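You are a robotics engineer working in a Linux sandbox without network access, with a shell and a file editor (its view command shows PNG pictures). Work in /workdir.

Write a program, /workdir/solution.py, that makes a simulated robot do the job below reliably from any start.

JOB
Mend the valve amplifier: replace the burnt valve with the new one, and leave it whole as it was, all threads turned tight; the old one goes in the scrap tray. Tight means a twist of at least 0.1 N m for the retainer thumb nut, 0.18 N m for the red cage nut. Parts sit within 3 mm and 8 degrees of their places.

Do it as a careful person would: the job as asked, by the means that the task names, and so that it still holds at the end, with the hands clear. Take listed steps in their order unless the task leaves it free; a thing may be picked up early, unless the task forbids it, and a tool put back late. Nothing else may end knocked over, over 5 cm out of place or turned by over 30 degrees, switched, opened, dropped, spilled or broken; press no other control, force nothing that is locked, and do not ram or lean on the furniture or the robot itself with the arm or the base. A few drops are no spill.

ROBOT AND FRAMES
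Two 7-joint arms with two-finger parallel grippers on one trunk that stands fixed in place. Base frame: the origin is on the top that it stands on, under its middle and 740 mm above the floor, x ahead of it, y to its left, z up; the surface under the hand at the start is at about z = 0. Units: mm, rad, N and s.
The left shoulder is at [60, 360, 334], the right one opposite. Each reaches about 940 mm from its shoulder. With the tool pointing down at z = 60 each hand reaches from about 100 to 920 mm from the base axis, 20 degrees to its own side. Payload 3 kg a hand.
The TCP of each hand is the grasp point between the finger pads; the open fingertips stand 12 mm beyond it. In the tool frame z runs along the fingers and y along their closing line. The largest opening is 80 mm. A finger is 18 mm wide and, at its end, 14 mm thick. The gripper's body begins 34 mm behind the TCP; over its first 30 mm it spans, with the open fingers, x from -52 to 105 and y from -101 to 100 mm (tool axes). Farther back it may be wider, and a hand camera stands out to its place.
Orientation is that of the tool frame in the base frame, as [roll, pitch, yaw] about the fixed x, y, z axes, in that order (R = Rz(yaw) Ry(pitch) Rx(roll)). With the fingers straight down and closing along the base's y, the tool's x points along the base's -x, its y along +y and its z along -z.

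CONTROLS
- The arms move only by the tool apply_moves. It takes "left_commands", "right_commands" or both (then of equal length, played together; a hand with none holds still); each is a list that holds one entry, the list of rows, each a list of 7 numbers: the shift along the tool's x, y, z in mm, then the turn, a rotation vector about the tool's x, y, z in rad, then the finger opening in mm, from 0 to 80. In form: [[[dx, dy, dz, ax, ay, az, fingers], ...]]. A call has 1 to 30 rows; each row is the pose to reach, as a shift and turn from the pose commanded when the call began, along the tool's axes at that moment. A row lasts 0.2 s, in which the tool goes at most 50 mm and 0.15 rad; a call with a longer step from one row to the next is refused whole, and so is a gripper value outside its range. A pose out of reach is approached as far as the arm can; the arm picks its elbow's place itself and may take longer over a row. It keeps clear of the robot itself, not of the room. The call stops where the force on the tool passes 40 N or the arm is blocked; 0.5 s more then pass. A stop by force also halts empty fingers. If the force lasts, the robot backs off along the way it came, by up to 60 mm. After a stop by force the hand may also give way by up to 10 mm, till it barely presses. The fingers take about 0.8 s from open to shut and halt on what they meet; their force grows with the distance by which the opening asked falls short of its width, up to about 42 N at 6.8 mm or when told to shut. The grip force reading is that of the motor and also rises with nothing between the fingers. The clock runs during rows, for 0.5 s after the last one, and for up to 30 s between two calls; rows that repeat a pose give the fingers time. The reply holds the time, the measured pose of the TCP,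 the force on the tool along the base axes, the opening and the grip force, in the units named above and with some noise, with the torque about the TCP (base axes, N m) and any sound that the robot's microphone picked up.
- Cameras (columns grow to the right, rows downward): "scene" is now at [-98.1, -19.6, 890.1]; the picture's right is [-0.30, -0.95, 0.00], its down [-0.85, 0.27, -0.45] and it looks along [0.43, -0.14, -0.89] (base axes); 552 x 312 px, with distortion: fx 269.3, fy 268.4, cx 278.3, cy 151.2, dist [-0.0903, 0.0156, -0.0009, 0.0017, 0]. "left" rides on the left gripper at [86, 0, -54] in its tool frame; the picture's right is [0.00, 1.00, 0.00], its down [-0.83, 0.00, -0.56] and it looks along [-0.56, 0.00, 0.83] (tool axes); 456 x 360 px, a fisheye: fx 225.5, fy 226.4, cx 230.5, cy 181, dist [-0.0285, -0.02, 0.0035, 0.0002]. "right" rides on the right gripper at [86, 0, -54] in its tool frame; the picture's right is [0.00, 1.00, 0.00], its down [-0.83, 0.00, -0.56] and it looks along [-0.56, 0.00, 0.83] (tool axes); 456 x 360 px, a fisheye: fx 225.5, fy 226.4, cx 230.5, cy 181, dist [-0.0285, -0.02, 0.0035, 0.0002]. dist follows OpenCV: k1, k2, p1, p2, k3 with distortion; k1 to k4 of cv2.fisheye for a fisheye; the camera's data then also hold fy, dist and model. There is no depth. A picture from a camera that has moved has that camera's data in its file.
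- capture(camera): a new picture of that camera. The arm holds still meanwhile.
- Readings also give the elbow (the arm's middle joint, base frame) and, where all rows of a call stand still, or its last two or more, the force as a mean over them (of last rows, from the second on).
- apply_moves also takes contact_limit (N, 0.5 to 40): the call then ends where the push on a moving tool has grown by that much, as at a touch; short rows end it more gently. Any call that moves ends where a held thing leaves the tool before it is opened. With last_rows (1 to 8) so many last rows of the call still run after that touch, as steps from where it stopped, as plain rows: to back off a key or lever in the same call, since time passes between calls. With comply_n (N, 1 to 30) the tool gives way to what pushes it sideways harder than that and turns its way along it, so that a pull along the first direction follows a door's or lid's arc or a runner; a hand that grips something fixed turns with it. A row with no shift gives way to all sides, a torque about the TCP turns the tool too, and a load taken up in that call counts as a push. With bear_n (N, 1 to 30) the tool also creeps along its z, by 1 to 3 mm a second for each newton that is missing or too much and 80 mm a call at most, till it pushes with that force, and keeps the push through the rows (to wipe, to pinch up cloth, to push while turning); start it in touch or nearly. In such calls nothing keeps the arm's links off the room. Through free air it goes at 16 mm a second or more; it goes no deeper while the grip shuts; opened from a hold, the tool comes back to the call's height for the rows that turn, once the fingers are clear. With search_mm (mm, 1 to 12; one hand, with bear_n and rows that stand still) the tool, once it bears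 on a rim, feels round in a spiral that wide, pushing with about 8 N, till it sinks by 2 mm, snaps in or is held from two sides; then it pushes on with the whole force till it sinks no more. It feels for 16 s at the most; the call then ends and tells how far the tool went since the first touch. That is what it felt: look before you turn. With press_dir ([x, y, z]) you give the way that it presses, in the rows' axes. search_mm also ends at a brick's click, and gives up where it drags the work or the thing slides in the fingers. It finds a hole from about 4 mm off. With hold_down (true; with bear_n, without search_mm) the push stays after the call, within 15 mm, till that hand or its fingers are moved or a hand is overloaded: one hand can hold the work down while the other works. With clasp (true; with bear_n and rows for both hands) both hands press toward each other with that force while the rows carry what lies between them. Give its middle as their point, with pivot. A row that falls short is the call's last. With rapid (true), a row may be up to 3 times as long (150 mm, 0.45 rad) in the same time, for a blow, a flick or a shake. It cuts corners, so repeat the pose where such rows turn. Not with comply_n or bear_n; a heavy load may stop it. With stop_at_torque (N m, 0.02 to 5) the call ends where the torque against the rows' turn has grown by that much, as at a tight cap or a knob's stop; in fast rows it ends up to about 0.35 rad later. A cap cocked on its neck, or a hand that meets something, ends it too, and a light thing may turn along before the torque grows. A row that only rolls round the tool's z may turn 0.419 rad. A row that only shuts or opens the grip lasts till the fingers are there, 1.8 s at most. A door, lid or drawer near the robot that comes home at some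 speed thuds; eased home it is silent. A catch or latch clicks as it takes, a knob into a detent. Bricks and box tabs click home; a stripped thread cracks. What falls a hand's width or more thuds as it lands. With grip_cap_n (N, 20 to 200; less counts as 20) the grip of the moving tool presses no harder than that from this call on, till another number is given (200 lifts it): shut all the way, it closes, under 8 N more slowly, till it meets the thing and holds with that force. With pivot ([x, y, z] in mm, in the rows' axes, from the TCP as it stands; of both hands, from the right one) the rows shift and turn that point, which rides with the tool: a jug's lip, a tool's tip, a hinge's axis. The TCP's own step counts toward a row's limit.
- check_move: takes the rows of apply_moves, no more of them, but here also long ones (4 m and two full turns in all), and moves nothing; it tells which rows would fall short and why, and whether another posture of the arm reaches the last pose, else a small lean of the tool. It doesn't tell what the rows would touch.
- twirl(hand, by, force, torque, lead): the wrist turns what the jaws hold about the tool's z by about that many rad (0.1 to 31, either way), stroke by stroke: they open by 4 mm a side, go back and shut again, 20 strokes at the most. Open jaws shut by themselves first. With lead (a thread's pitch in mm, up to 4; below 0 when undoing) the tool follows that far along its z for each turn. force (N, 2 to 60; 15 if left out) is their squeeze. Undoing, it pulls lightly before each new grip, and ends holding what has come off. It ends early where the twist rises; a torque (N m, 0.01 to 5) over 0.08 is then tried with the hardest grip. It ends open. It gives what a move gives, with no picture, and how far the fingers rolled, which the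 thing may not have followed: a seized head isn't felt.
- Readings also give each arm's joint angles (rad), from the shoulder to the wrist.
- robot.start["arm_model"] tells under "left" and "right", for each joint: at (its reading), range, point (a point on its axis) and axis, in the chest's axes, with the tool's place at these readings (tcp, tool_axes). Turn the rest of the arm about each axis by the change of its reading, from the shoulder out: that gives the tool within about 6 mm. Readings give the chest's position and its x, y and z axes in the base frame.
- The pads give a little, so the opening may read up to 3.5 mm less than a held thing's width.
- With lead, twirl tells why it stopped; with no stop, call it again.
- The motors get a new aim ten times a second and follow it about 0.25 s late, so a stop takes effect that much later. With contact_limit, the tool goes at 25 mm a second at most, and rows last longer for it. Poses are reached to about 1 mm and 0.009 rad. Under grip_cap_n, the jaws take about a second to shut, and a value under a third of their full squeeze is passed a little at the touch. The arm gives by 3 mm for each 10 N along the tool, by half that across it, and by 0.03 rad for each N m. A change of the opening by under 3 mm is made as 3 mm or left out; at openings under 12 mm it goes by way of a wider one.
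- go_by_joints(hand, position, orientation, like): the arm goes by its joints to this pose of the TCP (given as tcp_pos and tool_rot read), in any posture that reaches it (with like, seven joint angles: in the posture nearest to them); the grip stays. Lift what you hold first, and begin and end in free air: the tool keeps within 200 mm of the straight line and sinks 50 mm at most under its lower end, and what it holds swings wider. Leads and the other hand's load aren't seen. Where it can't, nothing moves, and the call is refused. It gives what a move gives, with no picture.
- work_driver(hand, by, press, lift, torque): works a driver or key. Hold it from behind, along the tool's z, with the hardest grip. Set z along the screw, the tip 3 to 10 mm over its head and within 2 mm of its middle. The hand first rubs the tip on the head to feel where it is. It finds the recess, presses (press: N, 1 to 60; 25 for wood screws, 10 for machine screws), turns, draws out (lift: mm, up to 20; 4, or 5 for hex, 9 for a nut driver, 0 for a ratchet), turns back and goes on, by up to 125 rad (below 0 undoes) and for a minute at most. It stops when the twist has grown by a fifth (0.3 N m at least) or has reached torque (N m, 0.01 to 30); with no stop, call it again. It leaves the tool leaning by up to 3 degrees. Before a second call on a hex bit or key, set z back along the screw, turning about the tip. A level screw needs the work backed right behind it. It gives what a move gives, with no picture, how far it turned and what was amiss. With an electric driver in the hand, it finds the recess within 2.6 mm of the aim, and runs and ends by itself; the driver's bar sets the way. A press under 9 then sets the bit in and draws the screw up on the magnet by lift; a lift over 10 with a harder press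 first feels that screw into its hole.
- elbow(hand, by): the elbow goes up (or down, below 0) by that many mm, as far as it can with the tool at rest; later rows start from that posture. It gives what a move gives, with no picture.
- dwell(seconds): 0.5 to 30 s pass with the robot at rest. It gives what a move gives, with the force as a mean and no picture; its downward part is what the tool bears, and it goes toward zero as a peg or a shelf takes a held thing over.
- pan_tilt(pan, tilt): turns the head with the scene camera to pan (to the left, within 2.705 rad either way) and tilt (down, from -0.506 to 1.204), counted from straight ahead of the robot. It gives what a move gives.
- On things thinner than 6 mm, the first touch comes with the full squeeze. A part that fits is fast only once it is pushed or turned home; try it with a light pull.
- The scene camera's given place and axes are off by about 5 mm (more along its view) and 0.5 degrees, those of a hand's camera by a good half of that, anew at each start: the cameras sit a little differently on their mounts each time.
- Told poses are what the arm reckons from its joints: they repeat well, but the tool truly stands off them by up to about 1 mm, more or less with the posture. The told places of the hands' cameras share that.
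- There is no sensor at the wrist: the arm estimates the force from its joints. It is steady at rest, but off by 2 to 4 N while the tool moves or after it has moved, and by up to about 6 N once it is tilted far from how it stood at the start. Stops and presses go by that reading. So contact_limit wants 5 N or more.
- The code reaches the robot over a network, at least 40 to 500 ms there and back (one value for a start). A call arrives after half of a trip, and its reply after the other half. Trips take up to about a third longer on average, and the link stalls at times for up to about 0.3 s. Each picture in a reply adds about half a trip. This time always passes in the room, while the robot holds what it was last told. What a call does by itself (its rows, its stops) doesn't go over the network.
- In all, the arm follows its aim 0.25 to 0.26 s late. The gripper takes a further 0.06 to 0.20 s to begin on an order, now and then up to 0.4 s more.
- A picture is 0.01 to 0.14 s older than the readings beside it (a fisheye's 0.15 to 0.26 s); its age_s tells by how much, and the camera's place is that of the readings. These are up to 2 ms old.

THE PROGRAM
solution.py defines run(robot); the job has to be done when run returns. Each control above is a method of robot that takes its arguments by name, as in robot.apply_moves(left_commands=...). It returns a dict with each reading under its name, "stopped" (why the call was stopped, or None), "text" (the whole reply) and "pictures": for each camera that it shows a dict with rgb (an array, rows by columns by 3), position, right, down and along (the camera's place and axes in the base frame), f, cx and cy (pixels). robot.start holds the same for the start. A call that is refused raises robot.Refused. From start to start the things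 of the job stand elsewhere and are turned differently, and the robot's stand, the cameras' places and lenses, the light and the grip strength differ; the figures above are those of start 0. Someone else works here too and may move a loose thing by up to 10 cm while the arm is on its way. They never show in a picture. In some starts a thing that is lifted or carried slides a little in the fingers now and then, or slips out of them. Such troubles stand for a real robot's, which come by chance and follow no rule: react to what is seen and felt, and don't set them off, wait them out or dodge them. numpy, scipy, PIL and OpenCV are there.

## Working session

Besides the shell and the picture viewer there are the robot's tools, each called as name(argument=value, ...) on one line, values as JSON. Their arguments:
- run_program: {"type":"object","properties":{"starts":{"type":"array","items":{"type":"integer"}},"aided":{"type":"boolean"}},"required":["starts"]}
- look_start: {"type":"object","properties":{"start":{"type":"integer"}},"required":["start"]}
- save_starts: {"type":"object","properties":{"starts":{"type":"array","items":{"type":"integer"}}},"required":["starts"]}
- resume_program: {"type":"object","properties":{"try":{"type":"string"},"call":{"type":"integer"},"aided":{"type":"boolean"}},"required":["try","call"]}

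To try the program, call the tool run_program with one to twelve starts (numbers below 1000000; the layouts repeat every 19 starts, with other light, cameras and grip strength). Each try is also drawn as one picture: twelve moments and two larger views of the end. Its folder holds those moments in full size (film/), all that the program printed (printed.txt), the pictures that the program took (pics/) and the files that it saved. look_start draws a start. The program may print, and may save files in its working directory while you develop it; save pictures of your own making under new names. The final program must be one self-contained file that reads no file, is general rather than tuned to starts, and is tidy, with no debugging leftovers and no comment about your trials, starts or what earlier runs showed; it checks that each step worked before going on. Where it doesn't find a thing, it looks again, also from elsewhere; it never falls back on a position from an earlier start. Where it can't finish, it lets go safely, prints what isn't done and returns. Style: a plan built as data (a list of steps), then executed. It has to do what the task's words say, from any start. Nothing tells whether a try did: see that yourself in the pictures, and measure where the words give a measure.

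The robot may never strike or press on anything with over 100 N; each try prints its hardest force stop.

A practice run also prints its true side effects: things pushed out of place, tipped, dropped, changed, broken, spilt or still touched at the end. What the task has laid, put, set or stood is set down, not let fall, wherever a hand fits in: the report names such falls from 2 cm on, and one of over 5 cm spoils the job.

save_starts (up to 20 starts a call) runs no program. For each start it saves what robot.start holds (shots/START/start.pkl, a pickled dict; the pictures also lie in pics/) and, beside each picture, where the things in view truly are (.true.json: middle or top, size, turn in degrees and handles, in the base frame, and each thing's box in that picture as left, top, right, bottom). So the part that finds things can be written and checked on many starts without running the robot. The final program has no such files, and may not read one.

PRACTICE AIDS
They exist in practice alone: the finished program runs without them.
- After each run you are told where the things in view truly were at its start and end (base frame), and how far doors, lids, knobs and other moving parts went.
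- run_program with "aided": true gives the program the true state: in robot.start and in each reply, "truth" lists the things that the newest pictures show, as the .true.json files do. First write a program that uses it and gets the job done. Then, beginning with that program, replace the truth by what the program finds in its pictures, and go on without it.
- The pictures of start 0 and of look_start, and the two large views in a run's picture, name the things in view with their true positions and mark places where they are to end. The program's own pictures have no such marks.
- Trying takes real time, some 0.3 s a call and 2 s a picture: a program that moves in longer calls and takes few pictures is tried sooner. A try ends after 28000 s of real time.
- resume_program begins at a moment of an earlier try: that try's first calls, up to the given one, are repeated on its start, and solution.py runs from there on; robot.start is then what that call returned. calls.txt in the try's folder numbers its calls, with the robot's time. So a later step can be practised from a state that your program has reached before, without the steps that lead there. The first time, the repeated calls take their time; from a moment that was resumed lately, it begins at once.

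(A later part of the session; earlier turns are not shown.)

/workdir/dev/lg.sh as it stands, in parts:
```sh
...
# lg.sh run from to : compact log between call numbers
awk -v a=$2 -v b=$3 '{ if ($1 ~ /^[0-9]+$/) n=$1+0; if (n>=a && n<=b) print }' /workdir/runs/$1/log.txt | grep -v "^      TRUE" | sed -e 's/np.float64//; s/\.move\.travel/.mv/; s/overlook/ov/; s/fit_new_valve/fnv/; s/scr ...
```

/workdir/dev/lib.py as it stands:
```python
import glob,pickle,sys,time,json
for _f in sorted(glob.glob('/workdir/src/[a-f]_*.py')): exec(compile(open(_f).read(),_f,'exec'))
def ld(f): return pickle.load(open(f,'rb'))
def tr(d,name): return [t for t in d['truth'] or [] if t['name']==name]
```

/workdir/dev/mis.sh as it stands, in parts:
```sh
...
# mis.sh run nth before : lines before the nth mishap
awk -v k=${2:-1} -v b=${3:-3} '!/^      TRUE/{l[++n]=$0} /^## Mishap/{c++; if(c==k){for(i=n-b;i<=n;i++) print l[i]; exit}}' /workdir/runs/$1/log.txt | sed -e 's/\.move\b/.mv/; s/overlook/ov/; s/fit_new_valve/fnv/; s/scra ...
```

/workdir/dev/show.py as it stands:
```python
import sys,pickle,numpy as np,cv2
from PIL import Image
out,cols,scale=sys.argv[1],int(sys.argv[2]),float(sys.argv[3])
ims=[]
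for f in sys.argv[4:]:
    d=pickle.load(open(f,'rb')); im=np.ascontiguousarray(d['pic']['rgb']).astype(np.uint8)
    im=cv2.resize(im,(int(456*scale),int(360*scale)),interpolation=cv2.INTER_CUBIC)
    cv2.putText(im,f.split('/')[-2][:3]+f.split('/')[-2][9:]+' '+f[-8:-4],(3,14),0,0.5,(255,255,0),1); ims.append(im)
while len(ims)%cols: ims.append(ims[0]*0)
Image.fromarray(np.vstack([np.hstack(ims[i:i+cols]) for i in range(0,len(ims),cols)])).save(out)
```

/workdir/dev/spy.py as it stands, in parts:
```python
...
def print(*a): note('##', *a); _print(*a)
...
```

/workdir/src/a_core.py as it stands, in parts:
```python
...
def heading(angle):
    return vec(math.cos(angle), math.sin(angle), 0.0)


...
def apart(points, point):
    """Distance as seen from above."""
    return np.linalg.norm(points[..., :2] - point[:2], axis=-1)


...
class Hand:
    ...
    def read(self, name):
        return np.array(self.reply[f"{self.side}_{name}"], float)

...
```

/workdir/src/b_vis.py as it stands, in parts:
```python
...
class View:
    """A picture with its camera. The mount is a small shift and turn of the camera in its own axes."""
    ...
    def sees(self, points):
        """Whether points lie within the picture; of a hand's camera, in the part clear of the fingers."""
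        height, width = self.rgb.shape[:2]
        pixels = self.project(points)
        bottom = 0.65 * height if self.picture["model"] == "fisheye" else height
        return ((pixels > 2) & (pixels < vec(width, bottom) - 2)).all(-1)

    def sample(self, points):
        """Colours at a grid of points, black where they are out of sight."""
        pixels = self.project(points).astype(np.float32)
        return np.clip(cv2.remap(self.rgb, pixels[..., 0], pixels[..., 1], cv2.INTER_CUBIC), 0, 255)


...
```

```bash
cd /workdir; grep -E "PIC|^   >|^##" runs/017_start21/log.txt | cut -c1-130 | head -24; ls runs/017_start21/c*.pkl | head -24 | tr '\n' ' '; grep "^SW\|^  UP" runs/015_start12/log.txt | cut -c1-90
```

```text
4 find_amplifier.overlook PIC left [304.0, 21.0, 410.0]
   > sightings ('red cage nut', [])
7 find_amplifier.overlook PIC left [328.0, -249.0, 411.0]
   > sightings ('red cage nut', [])
10 find_amplifier.overlook PIC left [535.0, 135.0, 410.0]
   > sightings ('red cage nut', [])
13 find_amplifier.likely_amplifiers PIC scene [-92.0, 0.0, 893.0]
16 find_amplifier.overlook PIC left [303.0, 22.0, 411.0]
   > sightings ('red cage nut', [])
19 find_amplifier.overlook PIC left [331.0, -255.0, 410.0]
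   > sightings ('red cage nut', [])
30 find_amplifier.overlook PIC left [331.0, -255.0, 410.0]
   > sightings ('red cage nut', [])
32 find_amplifier.likely_amplifiers PIC scene [-100.0, 33.0, 893.0]
35 find_amplifier.overlook PIC left [300.0, 24.0, 410.0]
   > sightings ('red cage nut', [])
38 find_amplifier.overlook PIC left [325.0, -266.0, 410.0]
   > sightings ('red cage nut', [])
41 find_amplifier.overlook PIC left [528.0, 138.0, 410.0]
   > sightings ('red cage nut', [])
43 find_amplifier.likely_amplifiers PIC scene [-100.0, -33.0, 893.0]
46 find_amplifier.overlook PIC left [307.0, 21.0, 410.0]
   > sightings ('red cage nut', [])
49 find_amplifier.overlook PIC left [334.0, -282.0, 410.0]
runs/017_start21/c0004.pkl runs/017_start21/c0007.pkl runs/017_start21/c0010.pkl runs/017_start21/c0013.pkl runs/017_start21/c0016.pkl runs/017_start21/c0019.pkl runs/017_start21/c0030.pkl runs/017_start21/c0032.pkl runs/017_start21/c0035.pkl runs/017_start21/c0038.pkl runs/017_start21/c0041.pkl runs/017_start21/c0043.pkl runs/017_start21/c0046.pkl runs/017_start21/c0049.pkl runs/017_start21/c0060.pkl runs/017_start21/c0066.pkl runs/017_start21/c0068.pkl runs/017_start21/c0070.pkl runs/017_start21/c0072.pkl runs/017_start21/c0074.pkl runs/017_start21/c0076.pkl runs/017_start21/c0078.pkl runs/017_start21/c0081.pkl runs/017_start21/c0087.pkl SW 1 0 [-0.08  -0.382  0.244  2.552  1.73   1.503  0.967] [0. 0. 0.] [-0. -0.  0.] [ 17.9 
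  UP [-0.04  -0.349  0.478  1.885  0.155  1.569  0.058] [-0. -0.  0.] -20.000000000000004
SW 1 -90 [-0.028 -0.377  0.199  2.553  1.721  1.485  0.958] [ 0.  0. -0.] [-0.01  0.    0.
  UP [ 0.009 -0.337  0.44   1.88   0.14   1.573  0.073] [0. 0. 0.] -20.000000000000078
SW -1 -90 [ 0.497 -0.389 -0.267  2.552  1.637  1.306 -2.194] [0. 0. 0.] [0. 0. 0.] [ 29.7 
  UP [ 0.374 -0.305  0.145  1.885  0.047  1.56  -1.848] [0. 0. 1.] -134.99999999999994
SW -1 -150 [ 0.487 -0.386 -0.258  2.55   1.641  1.314 -2.197] [0. 0. 1.] [0.01 0.   0.  ] 
  UP [ 0.363 -0.304  0.154  1.885  0.049  1.559 -1.845] [ 0. -0.  0.] -134.99999999999994
```

```bash
cd /workdir; ls runs/017_start21/c*.pkl | sed -n 24,28p; python3 dev/show.py dev/o.png 3 1 runs/017_start21/c0004.pkl runs/017_start21/c0066.pkl $(ls runs/017_start21/c*.pkl | sed -n 25p) runs/017_start25/c0004.pkl runs/017_start28/c0004.pkl runs/017_start34/c0004.pkl
```

```text
runs/017_start21/c0087.pkl
runs/017_start21/c0090.pkl
runs/017_start21/c0093.pkl
runs/017_start21/c0096.pkl
runs/017_start21/c0099.pkl
```

View /workdir/dev/o.png

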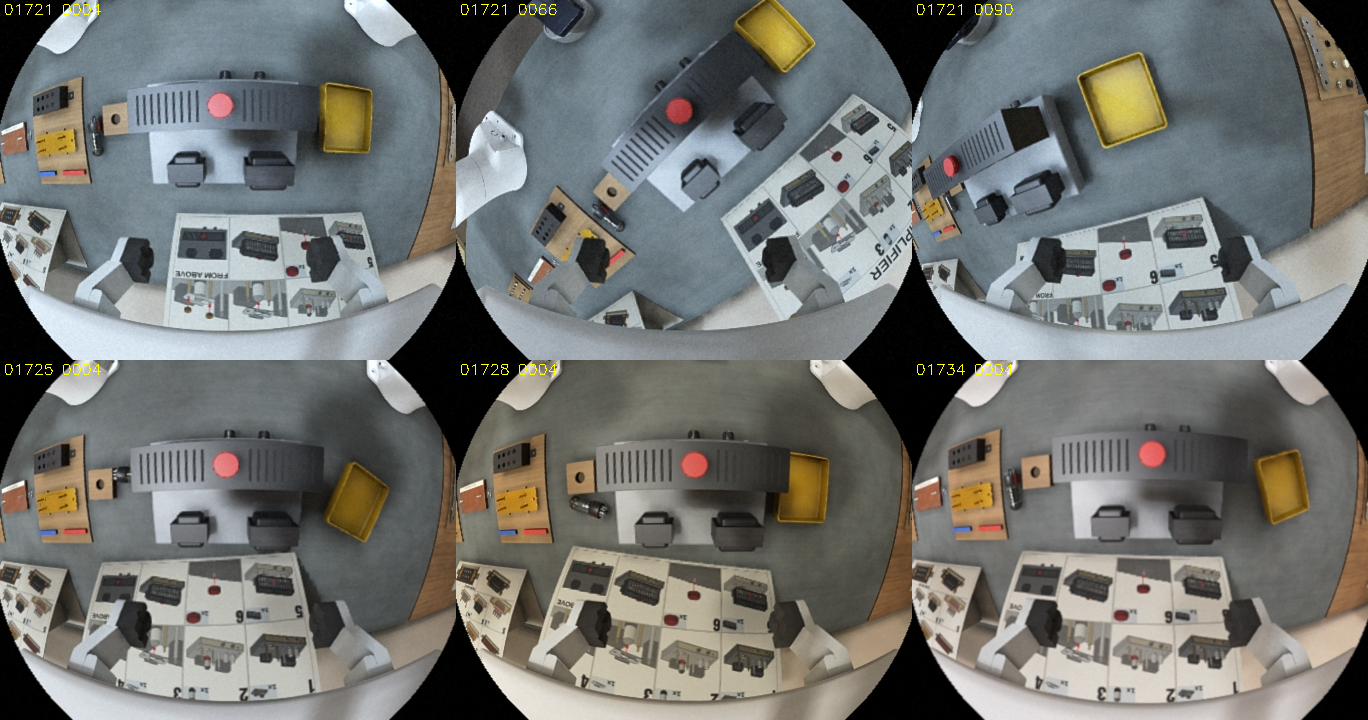

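```bash
cd /workdir; cat > dev/t19.py <<'EOF'
exec(open('dev/lib.py').read())
import collections
def wb(rgb):
    g=np.median(rgb[340:356,170:290].reshape(-1,3),0); return g/g.mean()
for run in sorted(glob.glob('runs/01[47]_*')):
    S=collections.defaultdict(list); W=[];M=[]
    for f in sorted(glob.glob(run+'/c*.pkl')):
        d=ld(f)
        if d['pic']['model']!='fisheye' or 'right' in d['where']: continue
        v=View(d['pic'],d['mount']); w=wb(v.rgb); W.append(w); m=np.median(v.rgb[20:230,60:400].reshape(-1,3),0); M.append(m/m.mean())
        for t in d['truth']:
            n=t['name']
            if n in('red cage nut','retainer thumb nut','scrap tray'):
                c=np.array(t['centre']); c[2]=t['foot_top_z'][1] if 'nut' in n else 4
                if v.sees(c) and apart(c,v.eye)<0.35*(v.eye-c)[2] and (v.eye-c)[2]<(480 if 'tray' in n else 260):
                    r={'red':8,'ret':6,'scr':40}[n[:3]]
                    col=np.median(v.sample((c+r*np.array([heading(a) for a in np.linspace(0,6,12)]))[None])[0],0)
                    fn=redness if 'red' in n else yellowness
                    S[n[:3]].append((fn(col),fn(col/w)))
    W=np.array(W);M=np.array(M)
    print(run[5:].ljust(12),'body',np.round(np.median(W,0),2),np.round(W.std(0).max(),3),'med',np.round(np.median(M,0),2),np.round(M.std(0).max(),3),{k:np.round(np.min(x,0),2).tolist() for k,x in sorted(S.items())})
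EOF
python3 dev/t19.py
```

```text
014_start0   body [1.06 1.01 0.93] 0.019 med [1.02 1.02 0.96] 0.071 {'red': [0.4000000059604645, 0.3400000035762787], 'ret': [0.0, -0.07000000029802322], 'scr': [0.550000011920929, 0.5]}
014_start1   body [1.06 1.02 0.92] 0.026 med [1.05 1.04 0.92] 0.037 {'red': [0.3199999928474426, 0.3199999928474426], 'ret': [-0.0, -0.07000000029802322], 'scr': [0.5699999928474426, 0.5600000023841858]}
014_start12  body [1.08 1.   0.92] 0.019 med [1.04 1.01 0.95] 0.062 {'red': [0.36000001430511475, 0.28999999165534973], 'ret': [0.019999999552965164, -0.05000000074505806], 'scr': [0.5899999737739563, 0.550000011920929]}
014_start3   body [1.03 1.   0.98] 0.024 med [0.98 1.01 1.01] 0.029 {'red': [0.4000000059604645, 0.3499999940395355], 'ret': [-0.0, 0.029999999329447746], 'scr': [0.5, 0.49000000953674316]}
014_start9   body [1.05 1.   0.94] 0.032 med [1.04 1.02 0.94] 0.036 {'red': [0.4300000071525574, 0.3700000047683716], 'ret': [0.009999999776482582, -0.07000000029802322], 'scr': [0.5600000023841858, 0.5299999713897705]}
017_start20  body [1.05 1.01 0.94] 0.026 med [1.02 1.01 0.96] 0.03 {'red': [0.3199999928474426, 0.23999999463558197]}
017_start21  body [0.95 1.   1.04] 0.019 med [0.91 1.02 1.07] 0.016 {'red': [0.27000001072883606, 0.33000001311302185], 'scr': [0.46000000834465027, 0.49000000953674316]}
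017_start23  body [1.03 1.01 0.97] 0.033 med [0.97 1.02 1.01] 0.02 {'red': [0.3100000023841858, 0.23999999463558197], 'ret': [-0.0, -0.18000000715255737], 'scr': [0.46000000834465027, 0.3700000047683716]}
017_start25  body [1.03 1.   0.96] 0.037 med [0.98 1.02 1.  ] 0.018 {'red': [0.3400000035762787, 0.23999999463558197], 'ret': [-0.05999999865889549, -0.2199999988079071], 'scr': [0.4699999988079071, 0.3700000047683716]}
017_start26  body [1.08 1.01 0.91] 0.025 med [1.04 1.02 0.94] 0.026 {'red': [0.36000001430511475, 0.3700000047683716], 'ret': [-0.05000000074505806, -0.14000000059604645], 'scr': [0.6499999761581421, 0.6100000143051147]}
017_start27  body [1.   1.01 0.99] 0.023 med [0.96 1.02 1.01] 0.031 {'red': [0.3499999940395355, 0.3100000023841858], 'ret': [-0.03999999910593033, 0.009999999776482582], 'scr': [0.47999998927116394, 0.5]}
017_start28  body [1.1  1.01 0.89] 0.029 med [1.05 1.03 0.91] 0.027 {'red': [0.33000001311302185, 0.28999999165534973], 'ret': [-0.0, -0.14000000059604645], 'scr': [0.5299999713897705, 0.47999998927116394]}
017_start29  body [1.12 1.   0.88] 0.03 med [1.07 1.01 0.91] 0.017 {'red': [0.3799999952316284, 0.3199999928474426], 'ret': [0.009999999776482582, -0.15000000596046448], 'scr': [0.5699999928474426, 0.5099999904632568]}
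017_start30  body [1.07 1.   0.93] 0.019 med [1.02 1.01 0.97] 0.018 {'red': [0.3400000035762787, 0.25], 'ret': [0.0, -0.07999999821186066], 'scr': [0.5, 0.3799999952316284]}
017_start31  body [1.02 0.99 0.99] 0.021 med [0.97 1.   1.03] 0.023 {'red': [0.3199999928474426, 0.25999999046325684], 'ret': [-0.0, 0.029999999329447746], 'scr': [0.5099999904632568, 0.49000000953674316]}
017_start34  body [1.03 1.   0.97] 0.038 med [1.07 1.   0.92] 0.029 {'red': [0.4099999964237213, 0.28999999165534973], 'ret': [-0.0, -0.10999999940395355], 'scr': [0.5400000214576721, 0.5]}
017_start37  body [1.08 1.   0.91] 0.029 med [1.05 1.02 0.93] 0.02 {'red': [0.27000001072883606, 0.25999999046325684], 'ret': [0.0, -0.07000000029802322], 'scr': [0.5699999928474426, 0.5]}
```

```bash
cd /workdir; cat runs/017_*/log.txt | grep -v "^017" | grep PIC | awk '{print $2}' | sed -e 's/^\(undo\|do_up\|lift_off\|put_back\)\.//' | sort | uniq -c | sort -rn | head -30; grep -h "match_outline" runs/017_*/log.txt | wc -l; for s in 28 29 31 34; do echo == $s; grep -E "OVERRIDE|first_reached|ways_out|find_mark|draw_out.(fingers|feel)|valve.*PIC|match_out" runs/017_start$s/log.txt | awk '/scrap_burnt|fit_new/{p=1} /put_back/{p=0} p' | sed -e 's/fit_new_valve.pick_up.//; s/, / /g; s/np.float64//; s/locate_valve/lv/' | cut -c1-140; done
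```

```text
     86 find_amplifier
     44 locate.overlook
     40 grip_on_thread.centre_on.overlook
     35 look_round.locate_tray.search.overlook
     30 find_amplifier.overlook
     28 look_round.overlook
     22 fit_new_valve.pick_up.locate_valve.valve_guesses.overlook
     14 look_round.locate_tray.overlook
     13 square_up.search.overlook
     13 square_up.overlook
     11 take.locate.overlook
     11 take
      9 start_thread.take.locate.overlook
      9 start_thread.take
      9 fit_new_valve.pick_up.locate_valve.overlook
      6 fit_new_valve.turn_mark.mark_seen_by_left
      4 scrap_burnt_valve.locate_valve.overlook
      4 scrap_burnt_valve.locate_tray.overlook
      4 find_amplifier.likely_amplifiers
      3 scrap_burnt_valve.locate_tray.search.overlook
      1 grip_on_thread.centre_on.search.overlook
97
== 28
267 scrap_burnt_valve.locate_tray.overlook PIC left [336.0 223.0 380.0]
275 scrap_burnt_valve.lv.overlook PIC left [336.0 224.0 230.0]
   > match_outline ([332.5 215.3 15.0] 72.0 (0.41))
280 lv.valve_guesses.overlook PIC left [325.0 -218.0 401.0]
   > match_outline ([373.5 -184.3 15.0] 253.2 (0.34))
   > OVERRIDE [373.5 -184.3 15.0] [374.0 -185.0 15.0] 0.34
283 lv.overlook PIC left [377.0 -185.0 231.0]
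   > match_outline ([374.3 -184.0 15.0] 251.6 (0.51))
   > first_reached (0 None)
   > first_reached (17 (23 -1 30 -8 15.0))
   > ways_out [[3.2 -44.9 0.0]]
288 t545 draw_out.feel L [381.9 -166.2 31.0] yaw -110 tilt 33 F [0.8 -1.7 1.0] Tz 0.15 w 40.0 0.1 {'contact_limit': 8}  
289 t546 draw_out.fingers L [381.8 -166.3 31.1] yaw -110 tilt 33 F [0.7 -1.7 1.1] Tz 0.15 w 30.0 13.4 {'grip_cap_n': 20}  
290 t550 draw_out.feel L [384.9 -211.2 31.3] yaw -110 tilt 33 F [0.4 1.1 1.5] Tz 0.07 w 30.0 13.7 {'contact_limit': 12}  
295 lv.overlook PIC left [378.0 -228.0 232.0]
   > match_outline ([377.9 -229.0 15.0] 251.4 (0.49))
   > first_reached (12 (65 -1 -15 -8 (5.8)))
326 fit_new_valve.turn_mark.mark_seen_by_left PIC left [538.0 -0.0 523.0]
   > find_mark 24
342 fit_new_valve.turn_mark.mark_seen_by_left PIC left [518.0 52.0 523.0]
   > find_mark 80
   > match_outline ([421.5 499.8 3.0] 90.0 (0.47))
   > match_outline ([421.1 499.0 3.0] 89.9 (0.62))
   > match_outline ([556.2 456.0 109.0] -90.5 (0.51))
   > match_outline ([556.5 452.7 109.0] -90.5 (0.44))
== 29
256 scrap_burnt_valve.locate_tray.overlook PIC left [321.0 278.0 380.0]
264 scrap_burnt_valve.lv.overlook PIC left [321.0 279.0 231.0]
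   > match_outline ([319.1 272.7 15.0] 83.9 (0.37))
   > OVERRIDE [319.1 272.7 15.0] [319.0 271.0 15.0] 0.37
269 lv.valve_guesses.overlook PIC left [323.0 -219.0 401.0]
   > match_outline ([316.6 -165.0 15.0] 174.2 (0.33))
   > OVERRIDE [316.6 -165.0 15.0] [329.0 -167.0 15.0] 0.33
272 lv.overlook PIC left [328.0 -167.0 230.0]
   > match_outline ([328.0 -166.2 15.0] 354.0 (0.43))
   > first_reached (4 (50 1 0 15 (7.3)))
305 fit_new_valve.turn_mark.mark_seen_by_left PIC left [535.0 -0.0 523.0]
   > find_mark 4
320 fit_new_valve.turn_mark.mark_seen_by_left PIC left [517.0 53.0 523.0]
   > find_mark 87
   > match_outline ([411.3 500.8 3.0] -90.0 (0.56))
   > match_outline ([411.2 501.1 3.0] -91.0 (0.6))
   > match_outline ([551.2 482.0 109.0] -89.8 (0.47))
   > match_outline ([551.4 470.2 109.0] -89.9 (0.45))
   > match_outline ([551.2 494.8 109.0] -89.7 (0.45))
   > match_outline ([551.4 481.3 109.0] -89.8 (0.38))
   > match_outline ([551.2 508.5 109.0] -89.6 (0.43))
   > match_outline ([551.7 495.5 109.0] -89.7 (0.38))
   > match_outline ([554.9 446.3 109.0] -90.1 (0.46))
   > match_outline ([554.9 432.7 109.0] -90.0 (0.57))
   > match_outline ([554.9 445.3 109.0] -90.0 (0.48))
   > match_outline ([554.9 431.7 109.0] -90.0 (0.56))
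   > match_outline ([554.9 434.6 109.0] -90.0 (0.47))
   > match_outline ([554.9 421.0 109.0] -90.0 (0.43))
== 31
273 scrap_burnt_valve.locate_tray.overlook PIC left [315.0 275.0 380.0]
276 scrap_burnt_valve.locate_tray.search.overlook PIC left [315.0 276.0 500.0]
279 scrap_burnt_valve.locate_tray.search.overlook PIC left [315.0 406.0 500.0]
282 scrap_burnt_valve.locate_tray.search.overlook PIC left [316.0 146.0 500.0]
291 scrap_burnt_valve.lv.overlook PIC left [315.0 275.0 230.0]
   > match_outline ([307.8 272.8 15.0] 60.4 (0.38))
   > OVERRIDE [307.8 272.8 15.0] [309.0 271.0 15.0] 0.38
296 lv.valve_guesses.overlook PIC left [325.0 -220.0 399.0]
   > match_outline ([253.2 -370.2 15.0] 90.4 (0.34))
   > OVERRIDE [253.2 -370.2 15.0] [226.0 -14.0 15.0] 0.34
299 lv.overlook PIC left [226.0 -16.0 230.0]
   > match_outline ([224.6 -14.6 15.0] 76.5 (0.47))
   > first_reached (0 None)
   > first_reached (8 (23 1 -15 -22 15.0))
   > ways_out [[-43.8 10.5 0.0] [-44.4 -7.0 0.0] [-38.4 -23.5 0.0]]
305 t603 draw_out.feel L [214.7 -31.5 29.6] yaw -100 tilt 25 F [-0.8 0.3 1.7] Tz 0.09 w 39.9 0.0 {'contact_limit': 8}  
306 t604 draw_out.fingers L [214.7 -31.6 29.6] yaw -100 tilt 25 F [-0.5 0.2 1.8] Tz 0.09 w 30.4 17.2 {'grip_cap_n': 20}  
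307 t607 draw_out.feel L [171.0 -20.7 30.0] yaw -100 tilt 25 F [-0.4 -0.6 1.9] Tz 0.03 w 30.4 17.7 {'contact_limit': 12}  
312 lv.overlook PIC left [179.0 -4.0 231.0]
   > match_outline ([178.9 -4.4 15.0] 73.4 (0.37))
   > OVERRIDE [178.9 -4.4 15.0] [182.0 -4.0 15.0] 0.37
   > first_reached (32 (55 1 0 -8 (3.8)))
342 fit_new_valve.turn_mark.mark_seen_by_left PIC left [535.0 -0.0 523.0]
   > find_mark 24
356 fit_new_valve.turn_mark.mark_seen_by_left PIC left [517.0 53.0 524.0]
   > find_mark 83
   > match_outline ([407.2 502.4 3.0] -89.4 (0.57))
   > match_outline ([407.2 502.8 3.0] -90.0 (0.72))
   > match_outline ([550.2 457.3 109.0] -89.7 (0.53))
   > match_outline ([551.0 450.0 109.0] -89.5 (0.57))
== 34
256 scrap_burnt_valve.locate_tray.overlook PIC left [336.0 285.0 379.0]
264 scrap_burnt_valve.lv.overlook PIC left [336.0 286.0 230.0]
   > match_outline ([335.1 275.7 15.0] 78.1 (0.39))
269 lv.valve_guesses.overlook PIC left [324.0 -220.0 401.0]
   > match_outline ([346.6 -253.6 15.0] 3.7 (0.36))
   > OVERRIDE [346.6 -253.6 15.0] [345.0 -254.0 15.0] 0.36
272 lv.overlook PIC left [345.0 -254.0 231.0]
   > match_outline ([344.6 -254.5 15.0] 6.3 (0.47))
273 outer.first_reached.can_move.reaches CHECK left hand would fall short: row 9 10 11 12 13 14 (row 9: joint 3 7 at its end (1 is at the sh
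   > first_reached (3 (65 1 0 -15 (7.9)))
312 lv.overlook PIC left [445.0 156.0 553.0]
   > match_outline ([367.5 -259.6 15.0] 181.8 (0.13))
323 lv.valve_guesses.overlook PIC left [445.0 156.0 553.0]
   > match_outline ([260.0 -421.0 15.0] 263.4 (0.26))
334 lv.valve_guesses.overlook PIC left [445.0 156.0 553.0]
   > match_outline ([249.1 -339.9 15.0] -2.1 (0.24))
345 lv.valve_guesses.overlook PIC left [445.0 156.0 553.0]
   > match_outline ([129.9 -226.2 15.0] 270.5 (0.35))
356 lv.valve_guesses.overlook PIC left [445.0 156.0 553.0]
   > match_outline ([201.0 104.6 15.0] 158.7 (0.24))
367 lv.valve_guesses.overlook PIC left [445.0 156.0 553.0]
   > match_outline ([259.8 -421.1 15.0] 262.8 (0.28))
378 lv.valve_guesses.overlook PIC left [445.0 156.0 553.0]
   > match_outline ([396.4 237.1 15.0] 0.0 (0.0))
393 lv.overlook PIC left [442.0 172.0 551.0]
   > match_outline ([354.5 -268.2 15.0] 181.7 (0.15))
404 lv.valve_guesses.overlook PIC left [442.0 172.0 551.0]
   > match_outline ([258.4 -419.3 15.0] 265.6 (0.29))
415 lv.valve_guesses.overlook PIC left [442.0 172.0 551.0]
   > match_outline ([259.4 -399.7 15.0] 92.2 (0.28))
426 lv.valve_guesses.overlook PIC left [442.0 172.0 551.0]
   > match_outline ([90.2 -221.4 15.0] 272.5 (0.34))
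437 lv.valve_guesses.overlook PIC left [442.0 172.0 551.0]
   > match_outline ([198.8 111.9 15.0] 159.9 (0.23))
448 lv.valve_guesses.overlook PIC left [442.0 172.0 551.0]
   > match_outline ([258.4 -420.2 15.0] 264.7 (0.29))
459 lv.valve_guesses.overlook PIC left [442.0 172.0 551.0]
   > match_outline ([396.4 237.1 15.0] 0.0 (0.0))
474 lv.overlook PIC left [438.0 185.0 550.0]
   > match_outline ([325.0 -257.9 15.0] -1.7 (0.14))
485 lv.valve_guesses.overlook PIC left [438.0 185.0 550.0]
   > match_outline ([458.4 -447.7 15.0] 89.5 (0.31))
496 lv.valve_guesses.overlook PIC left [438.0 185.0 550.0]
   > match_outline ([248.5 -402.9 15.0] 88.7 (0.26))
507 lv.valve_guesses.overlook PIC left [438.0 185.0 550.0]
   > match_outline ([91.9 -221.0 15.0] 273.2 (0.33))
518 lv.valve_guesses.overlook PIC left [438.0 185.0 550.0]
   > match_outline ([198.7 115.3 15.0] 161.3 (0.23))
529 lv.valve_guesses.overlook PIC left [438.0 185.0 550.0]
   > match_outline ([248.3 -404.5 15.0] 89.2 (0.29))
540 lv.valve_guesses.overlook PIC left [438.0 185.0 550.0]
   > match_outline ([396.4 237.1 15.0] 0.0 (0.0))
```

```bash
cd /workdir; wc -l src/*; cat dev/mk.sh; cat src/a_core.py
```

```text
  277 src/a_core.py
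  169 src/b_vis.py
   61 src/c_room.py
  302 src/d_things.py
  246 src/e_bench.py
  450 src/f_job.py
 1505 total
#!/bin/bash
cd /workdir; cat src/[a-f]_*.py "$@" > solution.py; python3 -m py_compile solution.py && wc -l solution.py; python3 -m pyflakes solution.py 2>/dev/null | head
"""Replace the burnt valve of the amplifier with the new one and put everything else back.

The left hand does the work, guided by its own camera. The right hand holds the new valve
while the left one changes its grip. Lengths are in mm, angles in rad, in the base frame.
"""
import functools
import itertools
import math
from dataclasses import dataclass

import cv2
import numpy as np
from scipy.optimize import least_squares, minimize
from scipy.spatial.transform import Rotation

rad = math.radians
TURN = 2 * math.pi
UP = np.array([0.0, 0.0, 1.0])
TOOL_DOWN = np.diag([-1.0, 1.0, -1.0])
SHOULDERS = {"left": np.array([60.0, 360.0]), "right": np.array([60.0, -360.0])}
CAMERA = np.array([86.0, 0.0, -54.0])       # a hand's camera in its tool frame
TIP = 12.0                                  # the fingertips stand this far beyond the TCP
HARDEST = 200                               # the grip cap that leaves the full squeeze


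class Trouble(Exception):
    """A step did not work out."""


class Slipped(Trouble):
    """What a hand held has left its fingers."""


# ---------------------------------------------------------------- geometry

def vec(*values):
    return np.array(values, float)


def heading(angle):
    return vec(math.cos(angle), math.sin(angle), 0.0)


def angle_of(direction):
    return math.atan2(direction[1], direction[0])


def wrap(angle, near=0.0):
    return near + (angle - near + math.pi) % TURN - math.pi


def turn(rotation_vector):
    return Rotation.from_rotvec(rotation_vector).as_matrix()


def rotvec(matrix):
    return Rotation.from_matrix(matrix).as_rotvec()


def roll_pitch_yaw(axes):
    yaw = angle_of(axes[:, 0])
    rest = turn(-UP * yaw) @ axes
    return [math.atan2(-rest[1, 2], rest[1, 1]), math.atan2(-rest[2, 0], rest[0, 0]), yaw]


def level(point, z):
    return vec(point[0], point[1], z)


def apart(points, point):
    """Distance as seen from above."""
    return np.linalg.norm(points[..., :2] - point[:2], axis=-1)


def off_line(points, start, end):
    """Distance, as seen from above, from the stretch between two points."""
    way, offsets = (end - start)[:2], points[..., :2] - start[:2]
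    share = np.clip(offsets @ way / (way @ way + 1e-9), 0, 1)
    return np.linalg.norm(offsets - share[..., None] * way, axis=-1)


def pointing_down(yaw, tilt=0.0):
    """Tool axes. At yaw 0 the fingers close along y, the camera toward the robot; tilt lifts the camera."""
    return turn(UP * yaw) @ TOOL_DOWN @ turn(vec(0, tilt, 0))


def swing_and_yaw(axes):
    """Split tool axes into a yaw about the vertical and the swing away from it that follows."""
    across = np.cross(-UP, axes[:, 2])
    size = np.linalg.norm(across)
    swing = across * math.atan2(size, -axes[2, 2]) / (size + 1e-12)
    return swing, angle_of(-turn(swing).T @ axes[:, 0])


def leg(start, start_axes, end, end_axes, step):
    """Poses along a straight line, close enough together to be rows."""
    spin = rotvec(start_axes.T @ end_axes)
    count = max(1, math.ceil(np.linalg.norm(end - start) / step), math.ceil(np.linalg.norm(spin) / 0.145))
    return [(start + share * (end - start), start_axes @ turn(share * spin))
            for share in np.arange(1, count + 1) / count]


# ---------------------------------------------------------------- hands

class Hand:
    """One arm. It keeps the commanded pose (the aim), as all rows count from there."""

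    WRIST = (rad(-186), rad(94))        # the left tool's yaw, counted from the arm's bearing
    CAUGHT = 0.75                       # no roll needs this much torque

    def __init__(self, robot, side):
        self.robot, self.side = robot, side
        self.sign = 1 if side == "left" else -1
        self.reply = robot.start
        self.opening = 80.0
        self.carried_width = None
        self.resync()

    def read(self, name):
        return np.array(self.reply[f"{self.side}_{name}"], float)

    @property
    def pos(self):
        return self.read("tcp_pos")

    @property
    def axes(self):
        return Rotation.from_euler("xyz", self.read("tool_rot")).as_matrix()

    @property
    def yaw(self):
        """The commanded yaw, unwrapped as the wrist stands."""
        near = self.bearing(self.aim) + self.sign * self.read("joint angles")[6]
        return wrap(swing_and_yaw(self.aim_axes)[1], near)

    def resync(self):
        self.aim, self.aim_axes = self.pos, self.axes

    def bearing(self, point):
        return angle_of(point[:2] - SHOULDERS[self.side])

    def yaw_range(self, point):
        return sorted(self.bearing(point) + self.sign * end for end in self.WRIST)

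    def can_turn_to(self, yaw, point):
        low, high = self.yaw_range(point)
        return low <= wrap(yaw, (low + high) / 2) <= high

    def play(self, rows, **options):
        """Run rows. Returns whether a touch that was asked for ended them."""
        rows = [[float(value) for value in row] for row in rows]
        self.reply = self.robot.apply_moves(**{self.side + "_commands": [rows]}, **options)
        stopped = self.reply["stopped"]
        self.opening = rows[-1][6]
        self.aim = self.aim + self.aim_axes @ rows[-1][:3]
        self.aim_axes = self.aim_axes @ turn(rows[-1][3:6])
        if stopped or "bear_n" in options:
            self.resync()
        elif np.linalg.norm(self.pos - self.aim) > 12 or np.linalg.norm(rotvec(self.axes.T @ self.aim_axes)) > 0.12:
            self.resync()
            raise Trouble(f"the {self.side} arm falls short")
        if self.carried_width and ("held thing" in (stopped or "") or not self.holds(self.carried_width)):
            self.carried_width = None
            raise Slipped(f"the {self.side} hand lost what it held")
        if stopped and not options.keys() & {"contact_limit", "bear_n"}:
            raise Trouble(stopped)
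        return bool(stopped)

    def row_to(self, position, axes):
        return [*(self.aim_axes.T @ (position - self.aim)), *rotvec(self.aim_axes.T @ axes), self.opening]

    def follow(self, poses, **options):
        """Pass through (position, axes) poses, one to a row."""
        while poses:
            rows = [self.row_to(*pose) for pose in poses[:30]]
            rows = list(itertools.takewhile(lambda row: np.linalg.norm(row[3:6]) < 2.6, rows))
            poses = poses[len(rows):]
            if self.play(rows, **options):
                return True
        return False

    def go(self, position, axes=None, step=30.0, **options):
        axes = self.aim_axes if axes is None else axes
        return self.follow(leg(self.aim, self.aim_axes, position, axes, step), **options)

    def feel(self, position, step=2.5, limit=8):
        """Creep toward a place. Returns whether the hand met something on the way."""
        return self.go(position, step=step, contact_limit=limit)

    def back_off(self, distance, step=25.0):
        self.go(self.aim - distance * self.aim_axes[:, 2], step=step)

    def route(self, position, axes, floor=lambda *pose: 0.0, bow=0.0):
        """Poses that lead up, across and down. On the way the hand turns as the wrist allows,
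        stays above the floor, a function of its pose, and swerves sideways by that share of the distance."""
        way = level(position - self.aim, 0)
        swing, yaw = swing_and_yaw(self.aim_axes)[0], self.yaw
        end_swing, end_yaw = swing_and_yaw(axes)
        end_yaw = wrap(end_yaw, np.mean(self.yaw_range(position)))
        angle, length = abs(end_yaw - yaw) + np.linalg.norm(end_swing - swing), np.linalg.norm(way)
        shares = np.linspace(0, 1, 1 + max(1, math.ceil(length * (1 + abs(bow)) / 36), math.ceil(angle / 0.145)))
        track = [(self.aim + share * way + bow * math.sin(math.pi * share) * np.cross(UP, way),
                  turn(swing + share * (end_swing - swing)) @ pointing_down(yaw + share * (end_yaw - yaw)))
                 for share in shares]
        heights = np.maximum([floor(*pose) for pose in track], min(self.aim[2], position[2]))
        heights[[0, -1]] = np.maximum(heights[[0, -1]], (self.aim[2], position[2]))
        heights = (heights - 0.8 * length * np.abs(shares - shares[:, None])).max(axis=1)
        across = [(level(point, height), turned) for (point, turned), height in zip(track, heights)]
        near = level(position, min(heights[-1], position[2] + 36))
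        return (leg(self.aim, self.aim_axes, *across[0], 30) + across + across[-1:]
                + leg(*across[-1], near, axes, 30) + leg(near, axes, position, axes, 12))

    def reaches(self, poses):
        rows = [[float(value) for value in self.row_to(*pose)] for pose in poses[::-3][::-1][-30:]]
        return "fall short" not in self.robot.check_move(**{self.side + "_commands": [rows]})["text"]

    def travel(self, position, axes, height=0.0):
        self.follow(self.route(position, axes, lambda *pose: height))

    def swing_to(self, position, axes, joints):
        self.reply = self.robot.go_by_joints(hand=self.side, position=position.tolist(),
                                             orientation=roll_pitch_yaw(axes), like=joints)
        self.resync()
        if np.linalg.norm(self.pos - position) > 10:
            raise Trouble(f"the {self.side} arm did not reach its posture")

    def settle(self, position, axes):
        """Take up a pose in free air exactly. The arm ignores tiny steps, so it comes from behind."""
        behind = position - 4 * axes[:, 2]
        for _ in range(3):
            self.follow(leg(self.aim, self.aim_axes, behind, axes, 25) + [(behind, axes)] + [(position, axes)] * 2)
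            miss = self.pos - position
            if np.linalg.norm(miss) < 0.5:
                return
            self.aim = self.aim + 0.8 * miss
        if np.linalg.norm(miss) > 3:
            raise Trouble(f"the {self.side} hand cannot take up its pose")

    def holds(self, width):
        return abs(self.read("grip_width") - width) < 4.5

    def fingers(self, opening, **options):
        self.carried_width = None
        self.play([[0, 0, 0, 0, 0, 0, opening]], **options)

    def grip(self, width, squeeze):
        """Shut the fingers. Returns whether they hold something that wide."""
        self.fingers(0, grip_cap_n=squeeze)
        self.carried_width = width if self.holds(width) else None
        return self.carried_width is not None

    def roll_rows(self, yaw, opening, lift=0.0):
        angle = yaw - self.yaw
        return [[0, 0, -lift, 0, 0, -part, opening]
                for part in np.linspace(0, angle, 1 + max(1, math.ceil(abs(angle) / 0.41)))[1:]]

    def roll_to(self, yaw):
        self.play(self.roll_rows(yaw, self.opening), stop_at_torque=self.CAUGHT)

    def wind_back(self, yaw, opening, height):
        """Open, take up the height and roll to a yaw."""
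        self.carried_width, lift = None, height - self.aim[2]
        self.play([[0, 0, 0, 0, 0, 0, opening], [0, 0, -lift, 0, 0, 0, opening]]
                  + self.roll_rows(yaw, opening, lift), stop_at_torque=self.CAUGHT)
        if np.linalg.norm(self.pos - self.aim) > 2.5:
            raise Trouble("the open fingers catch on something")

    def twirl(self, angle, torque, pitch):
        """Turn a nut in with a light grip, and on with the hardest one once it meets its seat.
        Returns whether the twist rose to the torque, and whether the seat was felt at all."""
        self.reply = self.robot.twirl(hand=self.side, by=angle, force=20, torque=torque, lead=pitch)
        self.opening, self.carried_width = float(self.read("grip_width")), None
        self.resync()
        return "torque asked for" in (self.reply["stopped"] or ""), self.reply["strokes"] > 1

    def picture(self):
        return self.robot.capture(camera=self.side)["pictures"][self.side]
```

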